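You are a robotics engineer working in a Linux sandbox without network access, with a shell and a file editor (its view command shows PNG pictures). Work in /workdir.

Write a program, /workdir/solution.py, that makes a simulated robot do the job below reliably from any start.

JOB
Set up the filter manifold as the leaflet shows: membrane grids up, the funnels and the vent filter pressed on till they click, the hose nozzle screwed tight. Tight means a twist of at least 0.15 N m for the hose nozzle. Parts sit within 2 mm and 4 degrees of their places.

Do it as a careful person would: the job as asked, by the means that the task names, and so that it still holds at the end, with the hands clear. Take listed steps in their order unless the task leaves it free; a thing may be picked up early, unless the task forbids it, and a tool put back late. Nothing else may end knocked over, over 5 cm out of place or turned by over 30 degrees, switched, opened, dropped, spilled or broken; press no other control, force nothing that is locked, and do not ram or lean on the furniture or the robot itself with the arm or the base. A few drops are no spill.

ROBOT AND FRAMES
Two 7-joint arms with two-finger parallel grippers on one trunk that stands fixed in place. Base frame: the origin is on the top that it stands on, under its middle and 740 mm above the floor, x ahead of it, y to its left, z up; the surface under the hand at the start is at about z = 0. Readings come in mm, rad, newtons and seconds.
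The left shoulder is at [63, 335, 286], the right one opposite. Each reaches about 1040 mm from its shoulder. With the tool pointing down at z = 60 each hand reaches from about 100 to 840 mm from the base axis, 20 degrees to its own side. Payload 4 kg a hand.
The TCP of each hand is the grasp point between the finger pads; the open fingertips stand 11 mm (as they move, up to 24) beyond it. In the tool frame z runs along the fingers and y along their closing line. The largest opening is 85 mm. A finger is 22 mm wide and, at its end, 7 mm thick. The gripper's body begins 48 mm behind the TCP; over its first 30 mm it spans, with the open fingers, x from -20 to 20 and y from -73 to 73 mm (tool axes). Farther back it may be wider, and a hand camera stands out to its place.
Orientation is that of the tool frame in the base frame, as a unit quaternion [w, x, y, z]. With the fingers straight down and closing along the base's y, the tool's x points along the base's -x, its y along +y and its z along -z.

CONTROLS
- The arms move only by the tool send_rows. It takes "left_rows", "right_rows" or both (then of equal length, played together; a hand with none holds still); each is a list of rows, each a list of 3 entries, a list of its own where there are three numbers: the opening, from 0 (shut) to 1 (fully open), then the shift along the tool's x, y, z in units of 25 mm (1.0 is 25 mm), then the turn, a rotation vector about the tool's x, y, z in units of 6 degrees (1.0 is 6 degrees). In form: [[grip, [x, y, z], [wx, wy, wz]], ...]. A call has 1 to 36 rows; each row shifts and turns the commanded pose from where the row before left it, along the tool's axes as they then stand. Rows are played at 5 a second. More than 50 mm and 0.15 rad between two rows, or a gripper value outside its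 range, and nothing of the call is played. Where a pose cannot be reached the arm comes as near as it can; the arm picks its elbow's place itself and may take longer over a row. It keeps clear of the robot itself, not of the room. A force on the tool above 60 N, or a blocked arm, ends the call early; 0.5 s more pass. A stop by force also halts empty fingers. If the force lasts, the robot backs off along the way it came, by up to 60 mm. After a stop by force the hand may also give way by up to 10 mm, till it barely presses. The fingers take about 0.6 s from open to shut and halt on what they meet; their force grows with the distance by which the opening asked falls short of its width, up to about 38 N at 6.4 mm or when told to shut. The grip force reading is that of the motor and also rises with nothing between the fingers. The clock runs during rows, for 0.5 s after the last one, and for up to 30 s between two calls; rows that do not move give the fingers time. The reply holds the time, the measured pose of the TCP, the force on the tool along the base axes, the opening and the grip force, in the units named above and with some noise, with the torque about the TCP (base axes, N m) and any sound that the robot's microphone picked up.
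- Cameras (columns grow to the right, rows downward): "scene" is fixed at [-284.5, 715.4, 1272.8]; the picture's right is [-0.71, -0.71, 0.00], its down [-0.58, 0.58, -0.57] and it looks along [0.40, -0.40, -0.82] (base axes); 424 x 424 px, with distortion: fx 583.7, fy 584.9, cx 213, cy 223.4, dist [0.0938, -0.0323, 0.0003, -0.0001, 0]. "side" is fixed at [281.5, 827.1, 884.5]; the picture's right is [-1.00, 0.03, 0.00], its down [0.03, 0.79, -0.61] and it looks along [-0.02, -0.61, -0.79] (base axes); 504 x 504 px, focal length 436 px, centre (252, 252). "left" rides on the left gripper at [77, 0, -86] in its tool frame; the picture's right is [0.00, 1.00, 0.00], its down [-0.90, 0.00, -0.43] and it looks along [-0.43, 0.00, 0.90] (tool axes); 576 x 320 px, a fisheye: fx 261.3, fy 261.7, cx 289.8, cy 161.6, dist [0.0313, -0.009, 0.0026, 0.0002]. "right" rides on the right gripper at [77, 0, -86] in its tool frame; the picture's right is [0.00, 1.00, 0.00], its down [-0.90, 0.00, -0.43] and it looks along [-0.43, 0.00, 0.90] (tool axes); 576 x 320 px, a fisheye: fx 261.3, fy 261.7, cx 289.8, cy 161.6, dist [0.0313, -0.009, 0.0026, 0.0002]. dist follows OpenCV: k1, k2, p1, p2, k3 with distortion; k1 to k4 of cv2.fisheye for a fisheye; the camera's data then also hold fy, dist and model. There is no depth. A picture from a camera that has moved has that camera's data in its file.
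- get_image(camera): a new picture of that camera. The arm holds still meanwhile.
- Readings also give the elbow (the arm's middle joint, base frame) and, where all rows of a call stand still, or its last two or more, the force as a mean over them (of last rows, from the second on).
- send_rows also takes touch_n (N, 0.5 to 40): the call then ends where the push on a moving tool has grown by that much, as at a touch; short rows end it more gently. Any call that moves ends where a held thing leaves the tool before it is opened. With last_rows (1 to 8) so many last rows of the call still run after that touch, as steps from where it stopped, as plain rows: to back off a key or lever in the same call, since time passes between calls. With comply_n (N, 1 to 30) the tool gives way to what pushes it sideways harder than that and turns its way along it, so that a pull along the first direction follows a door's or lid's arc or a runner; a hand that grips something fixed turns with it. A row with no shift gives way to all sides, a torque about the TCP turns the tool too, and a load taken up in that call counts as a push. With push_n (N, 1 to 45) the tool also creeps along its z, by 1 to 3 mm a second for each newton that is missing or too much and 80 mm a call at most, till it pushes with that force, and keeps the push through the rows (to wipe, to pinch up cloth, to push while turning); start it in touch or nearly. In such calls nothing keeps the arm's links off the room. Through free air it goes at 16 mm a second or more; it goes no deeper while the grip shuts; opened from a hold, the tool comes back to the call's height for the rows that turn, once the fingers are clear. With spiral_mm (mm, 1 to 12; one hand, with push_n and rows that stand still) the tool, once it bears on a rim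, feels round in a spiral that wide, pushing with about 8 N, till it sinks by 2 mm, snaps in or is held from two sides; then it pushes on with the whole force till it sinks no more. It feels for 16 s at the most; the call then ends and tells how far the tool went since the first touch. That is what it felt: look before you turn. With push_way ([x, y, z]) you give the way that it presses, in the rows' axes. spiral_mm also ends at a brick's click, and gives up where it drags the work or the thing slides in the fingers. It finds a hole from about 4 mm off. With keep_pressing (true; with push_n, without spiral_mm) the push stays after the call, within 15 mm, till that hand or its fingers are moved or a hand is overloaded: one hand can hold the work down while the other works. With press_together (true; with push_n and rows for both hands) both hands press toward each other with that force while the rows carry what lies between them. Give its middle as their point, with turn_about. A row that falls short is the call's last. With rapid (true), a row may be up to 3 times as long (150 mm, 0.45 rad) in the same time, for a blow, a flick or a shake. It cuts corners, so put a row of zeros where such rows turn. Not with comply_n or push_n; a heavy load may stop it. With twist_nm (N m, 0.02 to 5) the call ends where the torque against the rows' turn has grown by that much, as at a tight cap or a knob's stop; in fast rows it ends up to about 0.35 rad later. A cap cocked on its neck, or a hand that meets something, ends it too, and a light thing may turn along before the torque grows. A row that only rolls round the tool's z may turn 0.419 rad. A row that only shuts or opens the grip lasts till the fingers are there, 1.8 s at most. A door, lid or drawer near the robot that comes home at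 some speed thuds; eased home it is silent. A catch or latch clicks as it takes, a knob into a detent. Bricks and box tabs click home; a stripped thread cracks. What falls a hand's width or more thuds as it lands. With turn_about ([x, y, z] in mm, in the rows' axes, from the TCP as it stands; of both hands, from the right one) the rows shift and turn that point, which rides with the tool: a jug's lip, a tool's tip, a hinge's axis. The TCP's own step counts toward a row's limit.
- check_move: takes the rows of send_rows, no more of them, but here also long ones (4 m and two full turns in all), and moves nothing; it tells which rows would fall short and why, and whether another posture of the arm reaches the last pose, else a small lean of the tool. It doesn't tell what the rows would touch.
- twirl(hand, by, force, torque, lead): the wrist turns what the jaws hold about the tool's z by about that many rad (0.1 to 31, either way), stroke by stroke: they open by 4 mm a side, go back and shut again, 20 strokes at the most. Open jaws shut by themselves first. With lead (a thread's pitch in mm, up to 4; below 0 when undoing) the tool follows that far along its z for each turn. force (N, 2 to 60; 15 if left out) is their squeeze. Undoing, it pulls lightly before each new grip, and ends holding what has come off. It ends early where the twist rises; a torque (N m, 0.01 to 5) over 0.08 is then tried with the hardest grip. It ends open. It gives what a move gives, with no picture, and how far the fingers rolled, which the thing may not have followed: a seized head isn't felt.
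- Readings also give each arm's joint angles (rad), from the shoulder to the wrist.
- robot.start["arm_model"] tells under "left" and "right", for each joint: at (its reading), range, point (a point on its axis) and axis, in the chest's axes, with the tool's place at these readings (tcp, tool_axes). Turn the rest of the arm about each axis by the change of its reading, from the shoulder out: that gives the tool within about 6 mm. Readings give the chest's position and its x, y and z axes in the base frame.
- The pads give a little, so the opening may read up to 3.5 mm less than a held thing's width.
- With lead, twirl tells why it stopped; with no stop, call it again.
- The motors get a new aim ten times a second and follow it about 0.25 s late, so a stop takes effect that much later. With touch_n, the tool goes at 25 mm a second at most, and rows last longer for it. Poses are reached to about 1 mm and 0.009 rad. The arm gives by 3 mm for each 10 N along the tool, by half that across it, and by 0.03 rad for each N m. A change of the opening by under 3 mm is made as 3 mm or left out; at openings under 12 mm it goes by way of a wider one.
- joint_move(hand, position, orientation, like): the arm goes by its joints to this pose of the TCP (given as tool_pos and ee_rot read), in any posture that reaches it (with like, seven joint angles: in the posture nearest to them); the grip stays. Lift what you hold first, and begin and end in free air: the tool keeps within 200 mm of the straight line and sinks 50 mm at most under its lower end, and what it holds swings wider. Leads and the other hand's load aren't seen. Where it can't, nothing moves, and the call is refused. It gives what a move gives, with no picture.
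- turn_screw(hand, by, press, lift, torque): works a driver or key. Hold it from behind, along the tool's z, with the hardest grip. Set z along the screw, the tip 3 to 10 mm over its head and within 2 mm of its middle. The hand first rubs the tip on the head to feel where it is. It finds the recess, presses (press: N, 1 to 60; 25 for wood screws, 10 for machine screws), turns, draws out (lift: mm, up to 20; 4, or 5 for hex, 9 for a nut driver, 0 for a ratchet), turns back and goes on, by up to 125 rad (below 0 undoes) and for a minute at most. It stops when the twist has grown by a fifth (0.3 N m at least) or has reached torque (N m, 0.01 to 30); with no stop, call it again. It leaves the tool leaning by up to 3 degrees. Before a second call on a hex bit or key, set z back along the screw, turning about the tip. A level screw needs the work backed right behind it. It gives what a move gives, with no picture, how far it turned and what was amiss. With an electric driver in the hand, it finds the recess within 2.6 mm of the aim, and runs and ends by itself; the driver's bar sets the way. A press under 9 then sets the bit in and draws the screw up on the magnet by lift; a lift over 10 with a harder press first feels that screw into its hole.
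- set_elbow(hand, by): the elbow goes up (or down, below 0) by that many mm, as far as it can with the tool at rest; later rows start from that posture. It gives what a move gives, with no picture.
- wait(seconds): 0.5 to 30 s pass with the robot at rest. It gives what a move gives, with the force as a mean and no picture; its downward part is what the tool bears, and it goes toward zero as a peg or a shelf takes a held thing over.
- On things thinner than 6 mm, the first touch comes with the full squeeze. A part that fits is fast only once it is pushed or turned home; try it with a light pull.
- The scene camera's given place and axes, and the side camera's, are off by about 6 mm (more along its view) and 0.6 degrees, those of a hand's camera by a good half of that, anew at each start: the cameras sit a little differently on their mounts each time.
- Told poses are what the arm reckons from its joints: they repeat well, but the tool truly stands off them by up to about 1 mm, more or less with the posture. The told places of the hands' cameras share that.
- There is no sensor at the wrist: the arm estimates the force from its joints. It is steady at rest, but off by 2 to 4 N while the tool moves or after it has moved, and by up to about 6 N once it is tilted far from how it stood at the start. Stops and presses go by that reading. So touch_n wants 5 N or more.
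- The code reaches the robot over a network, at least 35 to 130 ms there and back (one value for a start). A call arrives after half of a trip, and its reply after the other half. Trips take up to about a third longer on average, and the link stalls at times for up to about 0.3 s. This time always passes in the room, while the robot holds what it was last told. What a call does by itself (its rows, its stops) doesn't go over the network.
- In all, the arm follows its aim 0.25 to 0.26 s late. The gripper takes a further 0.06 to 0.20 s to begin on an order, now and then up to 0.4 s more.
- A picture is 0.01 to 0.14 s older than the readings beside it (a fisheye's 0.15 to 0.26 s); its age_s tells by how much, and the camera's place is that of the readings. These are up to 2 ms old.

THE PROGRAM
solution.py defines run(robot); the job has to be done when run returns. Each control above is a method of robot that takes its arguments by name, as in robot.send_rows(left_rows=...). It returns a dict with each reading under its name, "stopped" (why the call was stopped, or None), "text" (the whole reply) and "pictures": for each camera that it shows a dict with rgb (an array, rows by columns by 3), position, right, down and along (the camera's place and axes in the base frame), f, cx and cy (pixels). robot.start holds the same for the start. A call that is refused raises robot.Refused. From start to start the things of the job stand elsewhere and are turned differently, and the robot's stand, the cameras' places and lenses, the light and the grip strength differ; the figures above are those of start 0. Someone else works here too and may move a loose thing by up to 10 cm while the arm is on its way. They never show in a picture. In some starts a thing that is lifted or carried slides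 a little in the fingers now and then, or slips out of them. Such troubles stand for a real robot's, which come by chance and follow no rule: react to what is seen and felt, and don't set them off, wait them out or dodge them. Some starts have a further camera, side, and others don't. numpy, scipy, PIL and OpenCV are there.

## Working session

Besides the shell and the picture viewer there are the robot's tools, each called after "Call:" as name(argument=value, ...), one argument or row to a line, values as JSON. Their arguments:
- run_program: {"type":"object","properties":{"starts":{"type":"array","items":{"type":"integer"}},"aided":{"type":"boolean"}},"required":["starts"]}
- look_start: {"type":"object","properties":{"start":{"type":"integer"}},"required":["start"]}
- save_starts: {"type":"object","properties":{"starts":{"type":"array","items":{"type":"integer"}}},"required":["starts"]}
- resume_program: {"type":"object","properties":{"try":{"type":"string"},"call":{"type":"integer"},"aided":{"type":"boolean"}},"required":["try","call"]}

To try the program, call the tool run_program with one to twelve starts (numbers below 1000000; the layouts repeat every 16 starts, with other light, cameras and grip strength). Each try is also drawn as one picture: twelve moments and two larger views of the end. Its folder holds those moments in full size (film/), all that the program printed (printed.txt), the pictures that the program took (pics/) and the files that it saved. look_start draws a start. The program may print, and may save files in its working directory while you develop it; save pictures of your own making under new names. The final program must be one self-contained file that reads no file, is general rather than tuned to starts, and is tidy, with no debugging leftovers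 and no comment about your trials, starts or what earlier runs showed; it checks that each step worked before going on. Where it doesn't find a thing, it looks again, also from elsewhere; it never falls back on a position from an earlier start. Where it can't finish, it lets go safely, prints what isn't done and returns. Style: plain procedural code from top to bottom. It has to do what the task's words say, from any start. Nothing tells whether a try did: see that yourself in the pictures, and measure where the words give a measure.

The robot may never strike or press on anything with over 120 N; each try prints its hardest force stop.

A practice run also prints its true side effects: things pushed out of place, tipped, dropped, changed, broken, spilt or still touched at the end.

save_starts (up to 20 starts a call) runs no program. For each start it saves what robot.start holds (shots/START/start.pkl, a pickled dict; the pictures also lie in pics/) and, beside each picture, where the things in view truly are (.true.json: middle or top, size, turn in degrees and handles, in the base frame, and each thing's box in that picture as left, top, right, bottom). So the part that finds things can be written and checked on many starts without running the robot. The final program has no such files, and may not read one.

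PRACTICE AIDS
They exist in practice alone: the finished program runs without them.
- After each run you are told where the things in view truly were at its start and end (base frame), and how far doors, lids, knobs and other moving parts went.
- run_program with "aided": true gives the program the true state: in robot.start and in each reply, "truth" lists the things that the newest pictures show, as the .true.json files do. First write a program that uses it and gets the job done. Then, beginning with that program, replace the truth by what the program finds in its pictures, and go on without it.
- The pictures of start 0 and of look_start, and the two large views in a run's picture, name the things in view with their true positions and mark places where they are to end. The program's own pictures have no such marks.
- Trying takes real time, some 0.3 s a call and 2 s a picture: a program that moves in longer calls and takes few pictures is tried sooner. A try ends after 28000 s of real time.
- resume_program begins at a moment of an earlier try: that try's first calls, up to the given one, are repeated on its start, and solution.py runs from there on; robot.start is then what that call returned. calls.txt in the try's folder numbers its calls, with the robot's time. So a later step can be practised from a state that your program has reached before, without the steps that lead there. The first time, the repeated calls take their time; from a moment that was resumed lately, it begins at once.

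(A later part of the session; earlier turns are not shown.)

```bash
cd /workdir; cat dev/f_job.py
```

```text
# ---------------------------------------------------------------- taking stock

def loose(kind):
    return [thing for thing in job.things if thing.kind == kind and thing.port is None]


def stack_on(port):
    return [thing for thing in job.things if thing.port == port]


def missing(kind):
    return sum(kind == wanted for wanted, _ in STEPS) - sum(thing.kind == kind for thing in job.things)


def steps_left():
    return [(kind, port) for kind, port in STEPS if not any(thing.kind == kind for thing in stack_on(port))]


def seat_on(port, kind):
    """Where a part's foot belongs on the port."""
    return np.append(stack_on(port)[-1].foot[:2], PARTS[kind].seat)


def forget(thing):
    job.things = [other for other in job.things if other is not thing]
    job.lost_at, job.lost_axis = centre_of(thing), thing.axis


def room_at(places):
    """How far these places lie, seen from above, from the fixtures, the ports and the parts."""
    rooms = [np.linalg.norm(places[..., :2] - centre_of(thing)[:2], axis=-1) - np.max(SHAPES[thing.kind].outline, 0)[0]
             for thing in job.things]
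    return np.min([*rooms, *fixture_distances(places * [1, 1, 0] + 10 * UP)], axis=0)


def look_from(hand, x, y, yaw):
    job.opening[hand] = 85
    travel(hand, [x, SIDE[hand] * y, 320, SIDE[hand] * yaw, 8, 0])
    return look(hand)


def look_over(lookouts):
    return [look_from(hand, *lookout) for hand in HANDS for lookout in lookouts]


def set_camera_true(hand, views):
    """Looks at a cup from four sides to learn how the hand's camera sits; says whether that worked."""
    views, cups = [view for view in views if view.hand == hand], port_place(np.array([-100, 0, 100]))
    cup = cups[np.abs(np.linalg.norm(cups[:, :2] - COLUMN[hand], axis=1) - 400).argmin()]
    for turn in (-135, -45, 45, 135):
        pose = np.array([*cup[:2], 165, bearing(hand, cup) + turn, 0, 0])
        if turn == -135:
            travel(hand, pose)
        else:
            move(hand, pose)
            raise_elbow(hand)
            move(hand, pose)
        views.append(look(hand))
    return calibrate(hand, views)


def note_parts(views, kind):
    """Adds the clearest sightings of missing parts, as they are laid out, to the things known."""
    patches = coloured_patches(views, kind, PARTS[kind].stands + middle_of(kind))
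    for thing in find_all(views, kind, [(UP, PARTS[kind].stands)], patches[room_at(patches) > 0], 3):
        if missing(kind) and thing.score > PARTS[kind].clear and room_at(centre_of(thing)) > PARTS[kind].width / 4:
            say('  noted', kind, thing.foot, thing.score)  #D
            job.things.append(thing)


def note_stands():
    """The stands lie under the laid-out parts, along their rows."""
    for kind in STANDS:
        feet = np.array([part.foot for part in loose(kind)])
        for foot in feet:
            row = (feet - foot)[np.linalg.norm(feet - foot, axis=1).argmax()]
            job.stands.append(Record(kind=kind, foot=foot, axes=turn_about_z(np.degrees(np.arctan2(row[1], row[0])))))


def take_stock():
    """Finds the manifold, the leaflet and the parts, and sets the cameras true; says whether it could."""
    for lookouts in ([], *LOOKOUTS[1:]):
        views = look_over(LOOKOUTS[0] + lookouts)
        job.manifold = find_manifold(views)
        if job.manifold is not None and all(set_camera_true(hand, views) for hand in HANDS[::-1]):
            break
    else:
        return False
    job.things = [Record(kind=kind, foot=port_place(port), axis=UP, port=port) for port, kind in PORTS.items()]
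    job.leaflet = find_leaflet(views)
    say('manifold', job.manifold, job.mount, job.leaflet)  #D
    for lookouts in ([], *LOOKOUTS[1:]):
        views += look_over(lookouts)
        for kind in ('bung', 'hose nozzle', 'vent filter', 'membrane', 'filter base', 'funnel'):
            if missing(kind):
                note_parts(views, kind)
        if not any(missing(kind) for kind in PARTS):
            break
    note_stands()
    return True


def find_manifold_again():
    """Follows the manifold if it has been moved. It is known by its cups, so they have to be bare."""
    if any(thing.kind == 'bung' and thing.port is not None for thing in job.things):
        return
    manifold = find_manifold(look_over(LOOKOUTS[0]))
    say('  MANIFOLD AGAIN', manifold, job.manifold)  #D
    if manifold is not None and 5 < np.linalg.norm((manifold - job.manifold) * [1, 1, 2]) < 150:
        job.manifold = manifold
        for port in PORTS:
            for thing in stack_on(port):
                thing.foot = port_place(port) + thing.foot[2] * UP


# ---------------------------------------------------------------- searching for a part

def past_known(views):
    """The views with the manifold and the known parts masked out."""
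    body = [port_place(0) + grid(np.linspace(low[0], high[0], 5), *zip(low[1:], high[1:])) * [side, 1, 1]
            @ turn_about_z(job.manifold[2]).T for low, high in BODY for side in (1, -1)]
    return [without(view, body + [hull_of(thing.kind, thing.foot, thing.axis) for thing in job.things], 2)
            for view in views]


def close_views(place):
    """Two pictures of this place from close by, and from different sides."""
    gaps, leans = grid([90, 150, 220], [0, -20, 20, -40, 40]).repeat(12, axis=0).T
    poses = np.column_stack([np.tile(place, (len(gaps), 1)), 30 * np.arange(len(gaps)) % 360, leans, 0 * leans])
    poses = shifted(poses, -gaps[:, None] * axes_of(poses)[..., 2])
    eyes, views = placed(CAMERA[None], poses)[:, 0], []
    poor = gaps / 30 + np.abs(leans) / 20 + 8 * ramp(room_round(np.linspace(eyes, place, 24)[:-3]).min(0), 15, 0)
    costs = np.array([costs_of(hand, poses, 85 - SPARE, 0, []) + poor + 3 * (hand != job.busy) for hand in HANDS])
    while len(views) < 2 and np.isfinite(costs.min()):
        hand, pose = HANDS[costs.min(1).argmin()], poses[costs.min(0).argmin()]
        job.opening[hand] = 85
        travel(hand, pose, np.clip(pose[2], 240, TRAVEL_HEIGHT))
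        views.append(look(hand))
        costs += 12 * ramp(angle_between(unit(eyes - place), unit(views[0].place - place)), 40, 15)
    return views


def note_other_way_up(part):
    part.foot, part.axis = part.foot + np.max(SHAPES[part.kind].outline, 0)[1] * part.axis, -part.axis


def turn_grid_up(views, part):
    """Turns a membrane's axis to the side on which its grid is."""
    view = max(views, key=lambda view: abs(unit(view.place - part.foot) @ part.axis))
    facing = (view.place - part.foot) @ part.axis > 0
    if grid_shows(view, part.foot + 6 * facing * part.axis, part.axis) == (not facing):
        note_other_way_up(part)


def fitted_shape(kind):
    """Once in place, a membrane shows as one body with its filter base."""
    return 'covered base' if kind == 'membrane' else kind


def note_seated(views, kind, port):
    """Notes a part as fitted if the views show it resting in its place on the port; says whether they do."""
    seat = seat_on(port, kind)
    _, foot = best_near(views, fitted_shape(kind), seat, UP, 4, 0.5)
    shifts = np.vstack([1.5 * np.eye(3)[:2], 6 * unit(seat - views[0].place)])
    foot, axis, share = refine(views, fitted_shape(kind), foot, UP, shifts, 3 * np.eye(3)[:2])
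    say('  seat', foot - seat, angle_between(axis, UP), share, held_error(kind, foot, axis))  #D
    sits = share > 0.6 and np.linalg.norm((foot - seat)[:2]) < 4 and -3.5 < foot[2] - seat[2] < 1.8
    if sits and angle_between(axis, UP) < 3.3 and (kind != 'membrane' or grid_shows(views[0], foot + 6 * axis, axis)):
        job.things.append(Record(kind=kind, foot=np.append(foot[:2], seat[2]), axis=UP, port=port))
    return stack_on(port)[-1].kind == kind


def note_loose(views, kind, place):
    """Notes a part as loose if the views show it lying near this place."""
    part = fit_freely(views, kind, place)
    say('  examine', kind, place, part.foot, part.axis, part.score, held_error(kind, part.foot, part.axis))  #D
    known = any(np.linalg.norm(centre_of(part) - centre_of(thing)) < 10 for thing in job.things if thing.kind == kind)
    if known or part.score < PARTS[kind].clear:
        return
    if kind == 'membrane':
        if drain_shows(views[0], centre_of(part), part.axis):
            return
        turn_grid_up(views, part)
    if kind == 'funnel' and not ring_shows(views, part.foot, part.axis):
        note_other_way_up(part)
    if kind == 'vent filter' and part.axis @ job.lost_axis < 0:  # its two ends look alike
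        note_other_way_up(part)
    lowest = hull_of(kind, part.foot, part.axis)[:, 2].min()
    if lowest < 2.5 and angle_between(UP, np.sign(part.axis[2]) * part.axis) < 6:
        part.foot, part.axis = centre_of(part), np.sign(part.axis[2]) * UP
    if lowest < 2.5:
        part.foot = part.foot - hull_of(kind, part.foot, part.axis)[:, 2].min() * UP
    job.things.append(part)


def examine(kind, place):
    """Looks at a place from two sides, and notes the part of this kind that is there."""
    views = close_views(place)
    ready = [port for port in PORTS if [wanted for wanted, at in steps_left() if at == port][:1] == [kind]
             and kind in RESTING and np.linalg.norm((port_place(port) - place)[:2]) < 20]
    if views and not any(note_seated(views, kind, port) for port in ready):
        note_loose(past_known(views) if place[2] < 50 else views, kind, place)


def likely_places(views, kind, reach):
    """Where a lost part may lie within this reach, the likeliest first: beside the known things, or on a port."""
    views = past_known(views)
    patches = coloured_patches(views, kind, 15)
    patches = patches[(room_at(patches) > -15) & (np.linalg.norm((patches - job.lost_at)[:, :2], axis=1) < reach)]
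    places = [(thing.score, centre_of(thing)) for thing in find_all(views, kind, rests_of(kind), patches, 3)[:4]]
    say('  likely', len(patches), *[(p.round(), s) for s, p in places], held_error(kind, job.lost_at, UP))  #D
    for port in PORTS:
        top = stack_on(port)[-1]
        if np.linalg.norm((top.foot - job.lost_at)[:2]) < reach / 4:
            places.append((0.8 * PARTS[kind].clear, top.foot + np.max(SHAPES[top.kind].outline, 0)[1] * UP))
    return [place for _, place in sorted(places, key=lambda entry: -entry[0])]


def look_under_pipe():
    views = []
    for offset in (-140, -50, 50, 140):
        views += close_views(port_place(offset) + 5 * UP)
    return views


def search_for(kind):
    """Looks over the table for missing parts, in ever wider circles round the place where one was lost."""
    lookouts = [(hand, *lookout) for lookouts in LOOKOUTS for lookout in lookouts for hand in HANDS]
    lookouts.sort(key=lambda at: np.hypot(at[1] - job.lost_at[0], SIDE[at[0]] * at[2] - job.lost_at[1]))
    views, tried = [], []
    for first, last, reach in ((0, 3, 250), (3, 8, 500), (8, 8, 500), (8, 18, 1500)):
        views += [look_from(*lookout) for lookout in sorted(lookouts[first:last], key=lambda at: at[0] != job.busy)]
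        if first == last:
            views += look_under_pipe()
        for place in likely_places(views, kind, reach):
            if all(np.linalg.norm(place - other) > 15 for other in tried):
                tried.append(place)
                examine(kind, place)
            if not missing(kind):
                return


# ---------------------------------------------------------------- picking up and putting down

def sight(view, part):
    """Corrects a loose part's place from a close view; says whether the part is there."""
    _, foot = best_near([view], part.kind, part.foot, part.axis, 14, 1)
    turns = [8 * UP] if abs(part.axis[2]) < 0.99 else []
    foot, axis, _ = refine([view], part.kind, foot, part.axis, np.diag([3, 3, 0.3]), turns)
    score = match([view], part.kind, foot[None], axis)[0]
    say('  sight', part.kind, foot, foot - part.foot, score, held_error(part.kind, foot, axis))  #D
    part.foot, part.axis = foot, axis
    if part.kind == 'membrane':
        turn_grid_up([view], part)
    return score > 0.8 * PARTS[part.kind].clear


def holds(hand, plan):
    """Whether the fingers press on the part's full width; a rubber bung gives more than the others."""
    squash = plan.width - reading(hand, 'grip_width')
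    return -4 < squash < (15 if plan.part.kind == 'bung' else 10) and reading(hand, 'gripper_force') > 8


def hold_of(hand, foot, axis):
    """A part's foot and axis in the tool frame."""
    pose = tool_pose(hand)
    return (foot - pose[:3]) @ axes_of(pose), axis @ axes_of(pose)


def held_place(pose, hold):
    return pose[:3] + axes_of(pose) @ hold[0], axes_of(pose) @ hold[1]


def grip_for(hold):
    """The tool's pose in the frame of the part that it holds."""
    foot, axis = hold
    across = unit([0, -1, 0] + axis[1] * axis)
    frame = np.stack([np.cross(across, axis), across, axis])
    return pose_of(-frame @ foot, frame)


def let_go(hand, width):
    set_opening(hand, width + SPARE - 3)
    nudge(hand, HOVER * UP, 10)


def pick_up(plan):
    """Takes the part as planned; says whether it is in the hand."""
    hand, part = plan.hand, plan.part
    job.opening[hand] = min(plan.width + SPARE, 85)
    if travel(hand, shifted(plan.goal, HOVER * UP)):
        say('  TRAVEL', job.reply['stopped'], gap_to(hand, shifted(plan.goal, HOVER * UP)), joints_of(hand))  #D
        job.refused.append((hand, plan.goal))
        return False
    centre, axis = centre_of(part), part.axis
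    if not sight(look(hand), part):
        job.refused.append((hand, plan.goal))
        forget(part)
        return False
    if np.linalg.norm(centre_of(part) - centre) > 6 or angle_between(part.axis, axis) > 8:
        return False
    goal = shifted(plan.goal, centre_of(part) - centre)
    stopped = move(hand, [shifted(goal, 35 * UP), goal], 5, touch_n=10) or settle(hand, goal)
    if not stopped and np.abs(gap_to(hand, goal)).max() < 2:
        ground = np.append(centre_of(part)[:2], hull_of(part.kind, part.foot, part.axis)[:, 2].min())
        plan.hold, plan.as_it_lay = hold_of(hand, part.foot, part.axis), hold_of(hand, ground, UP)
        set_opening(hand, 0)
        say('  shut', reading(hand, 'grip_width'), reading(hand, 'gripper_force'), reading(hand, 'force'))  #D
        if holds(hand, plan) and not nudge(hand, HOVER * UP, 8, touch_n=15):
            forget(part)
            return True
    say('  NOT PICKED', stopped, job.reply['stopped'], gap_to(hand, goal), joints_of(hand))  #D
    job.refused.append((hand, goal))
    let_go(hand, plan.width + 3)
    forget(part)
    examine(part.kind, centre_of(part))
    return False


def push_of(hand):
    return (reading(hand, 'force') - job.rest_force)[2]


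def lower_onto(hand, goal, touch=7):
    """Lowers the hand till it bears on something; gives its height over the goal."""
    job.rest_force = reading(hand, 'force')
    move(hand, shifted(goal, -6 * UP), 2, touch_n=touch)
    say('  lowered', -gap_to(hand, goal), reading(hand, 'force') - job.rest_force, bool(job.reply['stopped']), job.clicked)  #D
< truncated lines 331-346 >
...olds(hand, plan) for _ in range(2))
    if reading(hand, 'grip_width') < 4:
        return
    if stopped:
        goal = shifted(tool_pose(hand), gap_to(hand, goal)[2] * UP)
        foot = reading(hand, 'tool_pos') * [1, 1, 0]
    else:
        settle(hand, shifted(goal, 25 * UP))
    lower_onto(hand, goal)
    ease_off(hand)
    job.lost_at, job.lost_axis = foot + 20 * UP, held_place(tool_pose(hand), plan.hold)[1]
    let_go(hand, plan.width + 3)
    examine(kind, job.lost_at)


def draw_out(part):
    """Draws a part that can't be lifted toward the open table, and looks where it went."""
    plan = plan_drawing(part)
    say('  DRAW', plan and (plan.hand, plan.goal, plan.shift, plan.width))  #D
    forget(part)
    if plan:
        hand, back = plan.hand, -40 * axes_of(plan.goal)[:, 2]
        job.opening[hand] = opening = plan.width and plan.width + SPARE
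        if not travel(hand, shifted(plan.goal, back)):
            settle(hand, shifted(plan.goal, back))
            move(hand, plan.goal, 5, touch_n=8)
            if opening:
                set_opening(hand, 0)
            else:
                lower_onto(hand, plan.goal)
                nudge(hand, -2 * UP)
            say('  pinched', gap_to(hand, plan.goal), reading(hand, 'grip_width'), reading(hand, 'force'))  #D
            nudge(hand, plan.shift - 2 * UP * (not opening), 5, touch_n=15)
            say('  drawn', gap_to(hand, plan.goal), reading(hand, 'force'), job.reply['stopped'])  #D
            if not opening or reading(hand, 'grip_width') > 4:
                job.lost_at = centre_of(part) - gap_to(hand, plan.goal)[:3]
            set_opening(hand, opening)
        nudge(hand, back, 10)
    examine(part.kind, job.lost_at)


def free_up(part):
    """Gets a part that can't be fitted as it lies to stand upright, or at least to lie in the open."""
    job.leaflet[0] -= min(leaflet_distance(hull_of(part.kind, part.foot, part.axis)).min(), 0) / 0.81  # it ends at the part
    level_grips = [(0, hand, grip_on(part.kind, 0)) for hand in HANDS]
    plan = (plan_passing(part, level_grips, 2.5) if part.axis[2] < 0.9 else None) or plan_clearing(part)
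    job.refused = []
    say('  FREE UP', plan and plan.note)  #D
    if plan is None:
        draw_out(part)
    elif pick_up(plan):
        put_down(plan, plan.meeting is not None and hand_over(plan))


def measure_hold(views, kind, hold):
    """How the part sits in the hand of the first view, where it may have slid or swung; None if it isn't seen."""
    pose, width = views[0].pose, views[0].width
    axes, tool = axes_of(pose), pose[:3]
    views = [squeezed(view, pose, min((width + 0.3) / PARTS[kind].width, 1)) for view in views]
    foot, axis = held_place(pose, hold)
    pivot = tool + (fingertip(width) - 6) * axes[:, 2]
    slides = grid(np.arange(-12, 13), [-1, 0, 1], np.arange(-12, 19, 1.5)) @ axes.T
    guesses = []
    for swing in range(-36, 37, 3):
        turn = Rotation.from_rotvec(swing * axes[:, 1], degrees=True)
        feet = pivot + turn.apply(foot - pivot) + slides
        scores = edge_match(views, kind, feet, turn.apply(axis))
        guesses.append((scores.max(), feet[scores.argmax()], turn.apply(axis)))
    turns = np.array([1.5 * axes[:, 0], 2 * axes[:, 1]])
    shifts = np.array([2 * axes[:, 0], axes[:, 1], 6 * unit(foot - views[0].eye[0])])
    fits = [refine(views, kind, foot, axis, (axes * [1, 0.5, 0.3]).T, turns / 2)]
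    fits += [refine(views, kind, *guess[1:], shifts, turns) for guess in sorted(guesses, key=lambda guess: -guess[0])[:4]]
    scores = np.array([edge_match(views, kind, foot[None], axis)[0] + share for foot, axis, share in fits]) / 2
    scores -= [0.004 * angle_between(fit[1], axis) for fit in fits]  # a disc looks much the same at two tilts
    scores[0] += 0.04
    foot, axis, _ = fits[scores.argmax()]
    say('  hold', (foot - tool) @ axes - hold[0], np.degrees(axis @ axes - hold[1]), scores[0], scores[1:].max(), width, held_error(kind, foot, axis))  #D
    return ((foot - tool) @ axes, axis @ axes) if scores.max() > 0.3 else None


def take_over(plan):
    """The other hand takes hold of the part that is held out to it; says whether it has it."""
    giver, taker, (giving, taking) = plan.hand, OTHER[plan.hand], plan.meeting
    back = -axes_of(taking)[:, 2]
    set_opening(taker, plan.width + 10)
    if not swing_to(taker, shifted(taking, 90 * back)) or move(taker, shifted(taking, 50 * back)):
        return False
    planned_foot, planned_axis = held_place(giving, plan.hold)
    plan.hold = measure_hold([look(giver), look(taker)], plan.part.kind, plan.hold) or plan.hold
    foot, axis = held_place(tool_pose(giver), plan.hold)
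    turn = Rotation.from_rotvec(np.cross(planned_axis, axis)).as_matrix()
    goal = pose_of(foot + turn @ (taking[:3] - planned_foot), turn @ axes_of(taking))
    if move(taker, [shifted(goal, 45 * turn @ back), goal], 5, touch_n=10) or settle(taker, goal):
        say('  TAKER STOPPED', gap_to(taker, goal), job.reply['stopped'])  #D
        return False
    hold = hold_of(taker, foot, axis)
    set_opening(taker, 0)
    say('  taken', reading(taker, 'grip_width'), reading(taker, 'force'), reading(giver, 'grip_width'))  #D
    if holds(taker, plan):
        plan.hand, plan.hold, plan.meeting = taker, hold, None
    return plan.hand == taker


def hand_over(plan):
    """Passes the held part to the other hand and brings both arms back; says whether the other hand has it."""
    move(plan.hand, overhead(tool_pose(plan.hand), SWING_HEIGHT), 25)
    taken = swing_to(plan.hand, plan.meeting[0]) and holds(plan.hand, plan) and take_over(plan)
    job.busy, idle = plan.hand, OTHER[plan.hand]
    job.lost_at = reading(plan.hand, 'tool_pos')
    set_opening(idle, plan.width + 10)
    nudge(idle, -110 * axes_of(tool_pose(idle))[:, 2], 10)
    swing_to(idle, parking_pose(idle))
    swing_to(plan.hand, np.array([290, SIDE[plan.hand] * 100, SWING_HEIGHT, bearing(plan.hand, MEETING), 0, 0]))
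    return taken and holds(plan.hand, plan)


# ---------------------------------------------------------------- fitting

def carry(plan, goal):
    """Takes the held part to the pose by the lowest way that is clear; gives why it was stopped, or None."""
    hand, hull = plan.hand, hull_of(plan.part.kind, *plan.hold)[::3]
    spheres = np.vstack([hand_spheres(plan.width, 0), np.column_stack([hull, np.zeros(len(hull))])])
    for height in range(100, TRAVEL_HEIGHT, 25):
        way = crossing(hand, overhead(tool_pose(hand), height)[-1], overhead(goal, height)[-1])
        points = placed(spheres, way)
        room = np.minimum(room_round(points), points[..., 2] - 68) - spheres[:, 3]
        if room.min() > 12 and strain_of(hand, way).max() < 1:
            say('  carry', height)  #D
            return travel(hand, goal, height)
    return travel(hand, goal)


def measure_support(view, kind, hold, support):
    """Where the support's axis is seen past the held part; None if the support isn't as it should be."""
    rings = hull_of(kind, *held_place(view.pose, hold)).reshape(-1, 24, 3)
    view = without(view, [np.vstack(pair) for pair in zip(rings, rings[1:])], 3)
    _, foot = best_near([view], fitted_shape(support.kind), support.foot, UP, 4, 0.5)
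    foot, _, share = refine([view], fitted_shape(support.kind), foot, UP, np.diag([1, 1, 0.2]))
    say('  support', support.kind, foot - support.foot, share)  #D
    if share < 0.4 or support.kind == 'membrane' and grid_shows(view, foot + 6 * UP, UP) is False:
        return None
    return foot


def line_up(plan, support):
    """Carries the part to just over its support; gives the pose at which it will bear, or None."""
    hand, kind, part = plan.hand, plan.part.kind, PARTS[plan.part.kind]
    rise, as_gripped = part.entry - part.bears, plan.hold
    for _ in range(4):
        grip = grip_for(plan.hold)
        cost, goal = best_seating(hand, kind, grip, support)
        if np.isinf(cost):
            return None
        stopped = carry(plan, shifted(goal, (rise + 45) * UP - 25 * (grip[4] > -15) * heading(goal[3])))
        if not holds(hand, plan):
            return None
        if stopped: say('  CARRY', stopped, gap_to(hand, goal), joints_of(hand))  #D
        view = None if stopped else look(hand)
        hold = view and measure_hold([view], kind, as_gripped)
        if hold and angle_between(hold[1], plan.hold[1]) > 6:
            plan.hold = hold
            continue
        foot = measure_support(view, kind, hold, support) if hold else None
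        if foot is not None:
            plan.hold, support.foot = hold, np.append(foot[:2], support.foot[2])
            exact = poses_for(grip_for(hold), np.append(foot[:2], part.bears), UP, goal[3] - grip[3])
            stopped = move(hand, shifted(exact, (rise + 25) * UP)) or settle(hand, shifted(exact, (rise + 4) * UP))
            if not stopped and np.abs(gap_to(hand, shifted(exact, (rise + 4) * UP))).max() < 1.5:
                return exact
            say('  LINE UP', stopped, gap_to(hand, exact), joints_of(hand))  #D
            nudge(hand, 30 * UP, 10)
        job.refused.append((hand, goal))
    return None


def insert(plan, support):
    """Lowers the part into its support, feeling round if it lands on the rim; says whether it is in."""
    hand, part, job.clicked = plan.hand, PARTS[plan.part.kind], False
    allowed = np.clip((part.entry - part.bears) * 0.6, 2.5, 6)
    for _ in range(3):
        goal = line_up(plan, support)
        if goal is None:
            return False
        on_rim = all(lower_onto(hand, goal, touch) > allowed for touch in (7, 12))
        if on_rim and plan.part.kind != 'membrane' and holds(hand, plan) and not job.clicked:
            send(hand, still_rows(hand, 3), push_n=9, spiral_mm=4, push_way=(-axes_of(tool_pose(hand))[2]).tolist())
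            say('  spiral', -gap_to(hand, goal), reading(hand, 'force') - job.rest_force, job.clicked)  #D
        if job.clicked or -gap_to(hand, goal)[2] < allowed and holds(hand, plan):
            return True
        nudge(hand, 30 * UP, 5)
    return False


def press_home(hand):
    """Presses down in short steps till the part clicks, and takes the push back."""
    for _ in range(20):
        if job.clicked or push_of(hand) > 35:
            break
        nudge(hand, -1.2 * UP)
    say('  pressed', _, push_of(hand), job.clicked)  #D
    ease_off(hand)


def press_with_fingertips(hand, kind):
    """Presses on the top of a part that the fingers have just let go of."""
    set_opening(hand, 2 * RIMS[kind] - 7)
    lower_onto(hand, shifted(tool_pose(hand), -HOVER * UP))
    press_home(hand)
    job.opening[hand] = PARTS[kind].width + SPARE
    nudge(hand, 40 * UP, 10)


def screw_home(plan):
    """Turns the held part clockwise, stroke by stroke, over its whole thread and till three strokes
    in a row meet the twist; says whether they did."""
    hand, grip, start = plan.hand, grip_for(plan.hold), tool_pose(plan.hand)
    stroke = poses_for(grip, held_place(start, plan.hold)[0], UP, start[3] - grip[3] - np.arange(0, STROKE + 1, 5))
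    tight = 0
    log = ''  #D
    for turned in range(STROKE, 2 * THREAD, STROKE):
        tight = tight + 1 if send(hand, rows_to(hand, stroke[2], 10, 1.5), twist_nm=TWIST) else 0
        log += str(tight)  #D
        move(hand, stroke[3:])
        if tight >= 3 and turned >= THREAD:
            say('  screwed', log)  #D
            return True
        set_opening(hand, plan.width + 9)
        move(hand, stroke[::-1])
        move(hand, stroke[0])
        set_opening(hand, 0)
    say('  NOT SCREWED', log)  #D
    return False


def finish(plan, port):
    """Makes the inserted part fast and lets go. It is noted as fitted by its click, its twist or its looks."""
    hand, kind = plan.hand, plan.part.kind
    if kind in RIMS:
        press_home(hand)
    ease_off(hand)
    tight = kind == 'hose nozzle' and screw_home(plan)
    let_go(hand, plan.width)
    if kind in RIMS and not job.clicked:
        press_with_fingertips(hand, kind)
    job.lost_at = seat_on(port, kind) + middle_of(kind) * UP
    if tight or kind in RIMS and job.clicked:
        job.things.append(Record(kind=kind, foot=seat_on(port, kind), axis=UP, port=port))
    elif not (kind in RESTING and note_seated([look(hand)], kind, port)):
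        job.lost_axis = -UP  # a vent filter clicks with only one of its ends
        examine(kind, job.lost_at)


def review_port(port):
    """Makes sure of what a part is to be fitted on."""
    top = stack_on(port)[-1]
    if top.kind in PARTS:
        forget(top)
        examine(top.kind, centre_of(top))
    else:
        find_manifold_again()


def fit_part(kind, port):
    """One try at fitting a part of this kind on the port, or at getting one to lie so that it can be."""
    support = stack_on(port)[-1]
    parts = [part for part in loose(kind) if np.linalg.norm((centre_of(part) - support.foot)[:2]) < 40] or loose(kind)
    seatings = seating_grips(kind, support)
    plan = plan_fitting(parts, seatings) or plan_passing(parts[-1], seatings, 4)
    say(kind, port, plan and plan.note, 't', job.reply['time_s'])  #D
    if plan is None:
        free_up(parts[-1])
    elif pick_up(plan):
        ready = plan.meeting is None or hand_over(plan)
        if ready and insert(plan, support):
            finish(plan, port)
        elif reading(plan.hand, 'grip_width') > 4:
            put_down(plan, ready)
            if ready:
                review_port(port)


def set_up():
    """Works through the steps in their order, till all are done or one can't be."""
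    tries = dict.fromkeys(STEPS, 0)
    while steps_left():
        kind, port = steps_left()[0]
        if tries[kind, port] >= 16:
            return
        tries[kind, port] += 1
        if missing(kind):
            search_for(kind)
            tries[kind, port] += 4 * missing(kind)
        else:
            fit_part(kind, port)


def withdraw():
    """Sets down whatever a hand still holds, and takes the arm away from the work."""
    for hand in HANDS:
        width = reading(hand, 'grip_width')
        if job.opening[hand] == 0 and width > 4:
            nudge(hand, (12 - reading(hand, 'tool_pos')[2]) * UP, 5, touch_n=8)
            let_go(hand, width)
    if job.busy:
        park(job.busy)


def run(robot):
    vars(job).update(robot=robot, reply=robot.start, busy='right', clicked=False, things=[], stands=[], refused=[],
                     opening={hand: 85 for hand in HANDS}, mount={hand: np.zeros(6) for hand in HANDS},
                     table_colours={hand: [] for hand in HANDS}, lost_at=np.zeros(3), lost_axis=UP)
    try:
        if take_stock():
            set_up()
        else:
            print('The manifold was not found.')
    except robot.Refused as reason:
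        print(f'The robot refused a call: {reason}')
    withdraw()
    for kind, port in steps_left():
        print(f'Not done: the {kind} on the port at {port} mm from the middle of the manifold.')
```

```bash
cd /workdir; cat dev/e_plan.py
```

```text
# ---------------------------------------------------------------- room and reach

def hand_spheres(width, spare=SPARE, spacing=11):
    """The hand as spheres (x, y, z, radius) in the tool frame, open round a part of this width."""
    half, tip = (width + spare) / 2, fingertip(width)
    pad = grid(np.arange(-11, 11.1, spacing), [width / 2, half + 7], tip - np.arange(0, 38, spacing), [0])
    finger = np.vstack([pad, grid([-4, 4], [half + 7], [tip - 26], [8]), grid([-4, 4], [half + 18], [tip - 48], [15]),
                        grid([0], [20, 0.4 * half + 37], [-68], [22])])
    body = [(0, 0, -105, 43), (-32, 0, -100, 28), (*CAMERA, 22), (50, 0, -110, 24), (55, 22, -165, 36),
            (55, -22, -165, 36), *((0, 0, -back, 50) for back in range(150, 320, 40))]
    return np.vstack([finger, finger * [1, -1, 1, 1], body])


def placed(points, poses):
    """Points of the tool frame, in the base frame for each of the poses."""
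    return poses[..., None, :3] + points[:, :3] @ np.swapaxes(axes_of(poses), -1, -2)


def box_distance(points, low, high):
    outside = np.maximum(np.array(low) - points, points - np.array(high))
    return np.linalg.norm(np.maximum(outside, 0), axis=-1) + np.minimum(outside.max(-1), 0)


def post_distance(points, centre, radius, bottom, top):
    across = np.stack([np.linalg.norm(points[..., :2] - centre[:2], axis=-1), points[..., 2]], -1)
    return box_distance(across, [-radius, bottom], [radius, top])


def thing_distance(points, thing):
    outline = np.array(SHAPES[thing.kind].outline)
    solid = np.ones((220, 80), np.uint8)
    cv2.fillPoly(solid, [np.rint(outline + [0, 50]).astype(np.int32)], 0)
    local = (points - thing.foot) @ frame_of(thing.axis)
    cut = np.stack([np.hypot(local[..., 0], local[..., 1]), local[..., 2] + 50], -1)
    return sample(cv2.distanceTransform(solid, cv2.DIST_L2, 5), cut) + box_distance(cut, [0, 0], [79, 219]).clip(0)


def leaflet_distance(points):
    corner, axes = leaflet_frame(job.leaflet)
    local = (points - corner) @ axes
    slope = 0.59 * local[..., 2] - 0.81 * local[..., 0]
    return np.maximum(slope, box_distance(local, [0, -220, 0], [200, 220, 270])) - 5


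def fixture_distances(points):
    """Distances from the points to the arms' columns, the camera mast and the leaflet."""
    for column in COLUMN.values():
        yield np.minimum(post_distance(points, column, 50, -50, 900), post_distance(points, column, 68, 215, 350))
    yield np.min([post_distance(points, np.zeros(2), 53, -50, 88), post_distance(points, np.zeros(2), 22, 0, 1500),
                  box_distance(points, [-150, -30, 85], [76, 30, 112])], axis=0)
    yield leaflet_distance(points)


def bench_distance(points):
    """Distances from the points to the manifold's body and the parts' stands."""
    local = (points - port_place(0)) @ turn_about_z(job.manifold[2])
    local[..., 0] = np.abs(local[..., 0])
    distances = [box_distance(local, *box) for box in BODY]
    for stand in job.stands:
        block, radius, top = STANDS[stand.kind]
        local = (points - stand.foot * [1, 1, 0]) @ stand.axes
        distances += [box_distance(local, -np.array(block), block), post_distance(points, stand.foot, radius, -50, top)]
    return np.min(distances, axis=0)


def room_round(points, ignored=None):
    """Distances from the points to the nearest of all known things on the table."""
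    things = [thing_distance(points, thing) for thing in job.things if thing is not ignored]
    return np.min([bench_distance(points), *fixture_distances(points), *things], axis=0)


def strain_of(hand, poses):
    """How near the arm comes to each of its limits on a way through these poses; 1 is the limit."""
    joints, span, out = natural_joints(hand, poses.reshape(-1, 6))
    swing, _, _, _, twist, bend, roll = np.abs(joints).T
    strains = np.stack([(300 - span) / 44, (span - 590) / 130, (130 - out) / 50, (swing - 90) / 15, (twist - 50) / 70,
                        (bend - 90) / 22, (roll - 80) / 75], -1)
    return strains.reshape(*poses.shape[:-1], -1).max(-2).clip(0)


def way_in(poses, rise):
    """Poses along the way between these grip poses and the travel height."""
    hover = shifted(poses, rise * UP)
    clear, high = overhead(hover)
    return np.stack([poses, (poses + hover) / 2, hover, (hover + clear) / 2, clear, high], 1)


def costs_of(hand, poses, width, rise, ignored):
    """How awkward each grip pose is for the arm and how tight for the hand; infinite where it won't do."""
    costs = np.full(len(poses), np.inf)
    axes = axes_of(poses)
    usable = np.flatnonzero((np.abs(axes[:, 2, 1]) < 0.25) & (axes[:, 2, 2] < -0.38))
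    if not len(usable):
        return costs
    ways = way_in(poses[usable], rise)
    wound = np.abs(wrap(ways[:, -1, 3] - bearing(hand, ways[:, -1])))
    strain = np.column_stack([strain_of(hand, ways), ((wound - 80) / 70).clip(0)])
    for refused_hand, refused in job.refused:
        same = (np.linalg.norm(ways[:, 0, :3] - refused[:3], axis=1) < 15) & (
            np.abs(wrap(ways[:, 0, 3:] - refused[3:])) < [25, 6, 6]).all(1)
        strain[same & (refused_hand == hand)] = 2
    fit = strain.max(1) < 1
    if not fit.any():
        return costs
    usable, ways, total = usable[fit], ways[fit], 2 * (strain[fit] ** 2).sum(1)
    spheres = hand_spheres(width)
    points = placed(spheres, ways.reshape(-1, 6)).reshape(len(ways), -1, len(spheres), 3)
    near = [thing for thing in job.things if np.linalg.norm(thing.foot[:2] - poses[0, :2]) < 280
            and not any(thing is other for other in ignored)]
    total[(np.minimum(points[..., 2], bench_distance(points)) - spheres[:, 3]).min(axis=(1, 2)) < 1] = np.inf
    for distances in [*fixture_distances(points), *(thing_distance(points, thing) for thing in near)]:
        room = (distances - spheres[:, 3]).min(axis=(1, 2))
        total += np.where(room < 1, np.inf, 8 * ramp(room, 8, 1) ** 2 + 2 * ramp(room, 25, 5) ** 2)
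    costs[usable] = total
    return costs


def open_places():
    """Some places on the table, those first that are roomy and within easy reach."""
    places = grid(np.arange(150, 451, 25), np.arange(-600, 601, 25), [0])
    poor = np.linalg.norm(places - [330, 0, 0], axis=1) - 10 * room_round(places + 10 * UP).clip(0, 70)
    return places[poor.argsort()[:300:5]]


def things_at(place):
    """The known things that stand over or under this place."""
    return [thing for thing in job.things if np.linalg.norm((centre_of(thing) - place)[:2]) < 12]


# ---------------------------------------------------------------- choosing grips

def grip_on(kind, lean):
    """The tool's pose in the part's frame: the pads cross its axis within the band, at this lean.
    A thin part is taken nearer to the pads' lower corners."""
    part, sine, cosine = PARTS[kind], np.sin(np.radians(lean)), np.cos(np.radians(lean))
    offset = np.clip(lean / 2, -8, 8) if kind == 'membrane' else 0
    tip_height = part.low + (11 - abs(offset)) * abs(sine)
    crossing_height = (max(tip_height, part.band[0]) + part.band[1]) / 2
    depth = fingertip(part.width) - (crossing_height - tip_height) / cosine
    return np.array([offset * cosine - depth * sine, 0, crossing_height + offset * sine + depth * cosine, 0, lean, 0])


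def pinches(width, height, leans):
    """Grips on a point of an axis, deep in the pads, by their tips or by a corner, and how poor each is."""
    for lean in leans:
        pose = np.array([0, 0, height, 0, lean, 0.])
        for offset, depth, poor in ((0, 7, 0), (0, 1.5, 2), (8, 0.3, 4), (-8, 0.3, 4)):
            yield shifted(pose, axes_of(pose) @ [offset, 0, depth - fingertip(width)]), poor


def poses_for(grip, foot, axis, spins):
    """Where the tool stands for this grip on a part at foot and axis, spun about that axis."""
    frames = frame_of(axis) @ turn_about_z(spins)
    return pose_of(foot + frames @ grip[:3], frames @ axes_of(grip))


def best_pose(hand, kind, grip, foot, axis, rise=HOVER, stroke=0):
    """The cost and the pose of the best way to hold a part here, with room for a clockwise stroke."""
    poses = poses_for(grip, foot, axis, np.degrees(np.arctan2(axis[1], axis[0])) + np.arange(0, 360, 15))
    costs = costs_of(hand, poses, PARTS[kind].width, rise, things_at(foot + middle_of(kind) * axis))
    costs = np.max([np.roll(costs, steps) for steps in range(stroke // 15 + 1)], axis=0)
    return costs.min(), poses[costs.argmin()]


def best_seating(hand, kind, grip, support):
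    part = PARTS[kind]
    seat = np.append(support.foot[:2], part.bears)
    return best_pose(hand, kind, grip, seat, UP, part.entry - part.bears + 45, STROKE * (kind == 'hose nozzle'))


def seating_grips(kind, support):
    """The hands and grips with which a part can be fitted on the support, with their costs, the easiest first."""
    options = []
    for hand in HANDS:
        for lean in (0, -4, -8, 8, -16, 16, -24, 24, -32, 32, -40, 40, -48, 48):
            grip = grip_on(kind, lean)
            cost = best_seating(hand, kind, grip, support)[0] + (abs(lean) / 16) ** 1.5 + 0.5 * (lean != 0)
            if np.isfinite(cost):
                options.append((cost, hand, grip))
    return sorted(options, key=lambda option: option[0])


def plan_fitting(parts, seatings):
    """The easiest part, hand and pose for fitting one of these parts in one grip, or None."""
    best, plan = np.inf, None
    for seat_cost, hand, grip in seatings:
        for part in parts if seat_cost < best else ():
            over_table = np.clip(1.7 - PARTS[part.kind].low - part.foot[2], 0, 2) * UP
            cost, goal = best_pose(hand, part.kind, grip, part.foot + over_table, part.axis)
            if cost + seat_cost < best:
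                best = cost + seat_cost
                plan = Record(hand=hand, part=part, width=PARTS[part.kind].width, goal=goal, meeting=None)
                plan.note = 'direct', hand, grip[4], goal, best  #D
    return plan


def room_between(width, giving, taking):
    """How near two hands come when they hold a part with these grips, and each draws back from it."""
    spheres, ways, rooms = hand_spheres(width, 10, 5.5), np.arange(0, 61, 15)[:, None], []
    for still, leaving in ((giving, taking), (taking, giving)):
        moved = placed(spheres, leaving) - (ways * axes_of(leaving)[:, 2])[:, None]
        gaps = np.linalg.norm(moved[:, :, None] - placed(spheres, still), axis=-1)
        rooms.append((gaps - spheres[:, 3] - spheres[:, 3:]).min())
    return min(rooms)


def meeting_poses(giver, giving, taking):
    """Poses of the two hands that hold one part with these grips between the arms, or None."""
    apart = unit(axes_of(taking)[:, 2] - axes_of(giving)[:, 2])
    frames = frame_of(heading(90 * SIDE[giver])) @ turn_about_z(np.arange(0, 360, 15)) @ frame_of(apart).T
    middle, pairs, worst = (giving[:3] + taking[:3]) / 2, [], 0
    for hand, grip in ((giver, giving), (OTHER[giver], taking)):
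        axes = frames @ axes_of(grip)
        poses = pose_of(MEETING + frames @ (grip[:3] - middle), axes)
        strain = strain_of(hand, np.stack([poses, shifted(poses, -100 * axes[..., 2])], 1)).max(1)
        worst = np.maximum(worst, strain + (axes[:, 2, 2] > 0.15) + (np.abs(poses[:, 4]) > 70))
        pairs.append(poses)
    return [poses[worst.argmin()] for poses in pairs] if worst.min() < 1 else None


def plan_passing(part, takings, room):
    """A way to take a part that lies wrong with one hand and pass it into one of these grips of the other, or None."""
    width, options = PARTS[part.kind].width, []
    for giver in HANDS:
        for giving, poor in pinches(width, PARTS[part.kind].waist, range(60, 301, 15)):
            cost, goal = best_pose(giver, part.kind, giving, part.foot, part.axis)
            options += [(cost + poor + abs(goal[4]) / 15 + seat_cost, giver, giving, goal, grip)
                        for seat_cost, hand, grip in takings if hand != giver and np.isfinite(cost)]
    for _, giver, giving, goal, grip in sorted(options, key=lambda option: option[0])[:200]:
        for taking in poses_for(grip, np.zeros(3), UP, [90, -90]):
            meeting = meeting_poses(giver, giving, taking)
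            if meeting and room_between(width, giving, taking) > room:
                plan = Record(hand=giver, part=part, width=width, goal=goal, meeting=meeting)
                plan.note = 'pass', giver, giving[4], grip[4], goal, _  #D
                return plan
    return None


def waist_of(points, yaw):
    """The middle and the width of a body where fingers at this yaw close on it."""
    reach = points @ heading(yaw + 90)
    middle = (points[reach < reach.min() + 1].mean(0) + points[reach > reach.max() - 1].mean(0)) / 2
    return middle, min(np.ptp(reach), 85 - SPARE)


def blocked_by(part, shifts):
    """Whether these shifts would take the part into something, or further in than it seems to be."""
    points = hull_of(part.kind, part.foot, part.axis)
    return room_round(points + shifts[..., None, :], part).min(-1) < min(room_round(points, part).min(), 0) - 1


def plan_clearing(part):
    """Any pinch that lifts a hemmed-in part from where it lies, or None."""
    points, best, plan = hull_of(part.kind, part.foot, part.axis), np.inf, None
    if blocked_by(part, np.linspace(5 * UP, HOVER * UP, 6)).any():
        return None
    turns = np.arange(0, 180, 15 if abs(part.axis[2]) > 0.95 else 90)
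    for yaw in np.degrees(np.arctan2(part.axis[1], part.axis[0])) + turns:
        middle, width = waist_of(points, yaw)
        for grip, poor in pinches(width, 0, range(-60, 61, 15)):
            poses = poses_for(grip, middle, UP, [yaw, yaw + 180])
            for hand in HANDS:
                costs = costs_of(hand, poses, width, HOVER, things_at(centre_of(part))) + poor + abs(grip[4]) / 15
                if costs.min() < best:
                    best = costs.min()
                    plan = Record(hand=hand, part=part, width=width, goal=poses[costs.argmin()], meeting=None)
                    plan.note = 'clear', hand, width, plan.goal, best  #D
    return plan


def drawing_holds(part):
    """Ways to get at a part with the fingertips' corners: pinches, and shut fingers on the top of a part that
    stands flat. Gives the width between the fingers, the poses, and how poor each is."""
    points, flat = hull_of(part.kind, part.foot, part.axis), abs(part.axis[2]) > 0.95
    lean, short, high = grid([-45, -30, -15, 0, 15, 30, 45, 56, 66], [-0.1, 0.1, 0.2, 0.3], [0, 1]).T
    for turn in range(0, 360, 15):
        yaw = np.degrees(np.arctan2(part.axis[1], part.axis[0])) + turn
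        middle, width = waist_of(points, yaw)
        spots = middle * [1, 1, 0] - np.outer((short + 0.05 * high) * width * np.sign(lean), heading(yaw))
        levels = np.arange(0, 50, 0.5)
        tops = (levels * (thing_distance(spots[:, None] + np.outer(levels, UP), part) < 0.5)).max(1)
        pinch = width, np.where(high, middle[2] - 8, points[:, 2].min() + 1.5), 6 * (turn % 90 > 0 and not flat)
        for width, heights, poor in (pinch, (0, tops + 1, 12)) if flat else (pinch,):
            poses = np.column_stack([spots + np.outer(heights, UP), yaw + 0 * lean, lean, 0 * lean])
            axes = axes_of(poses)
            poses = shifted(poses, 11 * np.sign(lean)[:, None] * axes[..., 0] - fingertip(width) * axes[..., 2])
            yield width, poses, poor + 150 * short ** 2 * (width > 0) + np.abs(lean) / 30


def plan_drawing(part):
    """The hold that draws a hemmed-in part farthest into the open, or None."""
    shifts = np.arange(10, 91, 10)[:, None] * heading(np.arange(0, 360, 20))[:, None]
    blocked, best, plan = blocked_by(part, shifts + UP), np.inf, None
    gains = room_round(centre_of(part) + shifts[:, :, None] + np.outer([0, 40, 90], UP), part).clip(-20, 70).sum(-1) / 4
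    for width, poses, poor in drawing_holds(part):
        for hand in HANDS:
            first = costs_of(hand, poses, width, 0, [part]) + poor
            starts = poses[first.argsort()[:6]]
            for way in zip(shifts, blocked, gains):
                costs = np.sort(first)[:6]
                for shift, stop, gain in zip(*way):
                    if stop or costs.min() - gains.max() > best or np.isinf(costs.min()):
                        break
                    costs = np.maximum(costs, costs_of(hand, shifted(starts, shift), width, 0, [part]))
                    if costs.min() - gain < best:
                        best = costs.min() - gain
                        plan = Record(hand=hand, width=width, goal=starts[costs.argmin()], shift=shift)
    return plan
```

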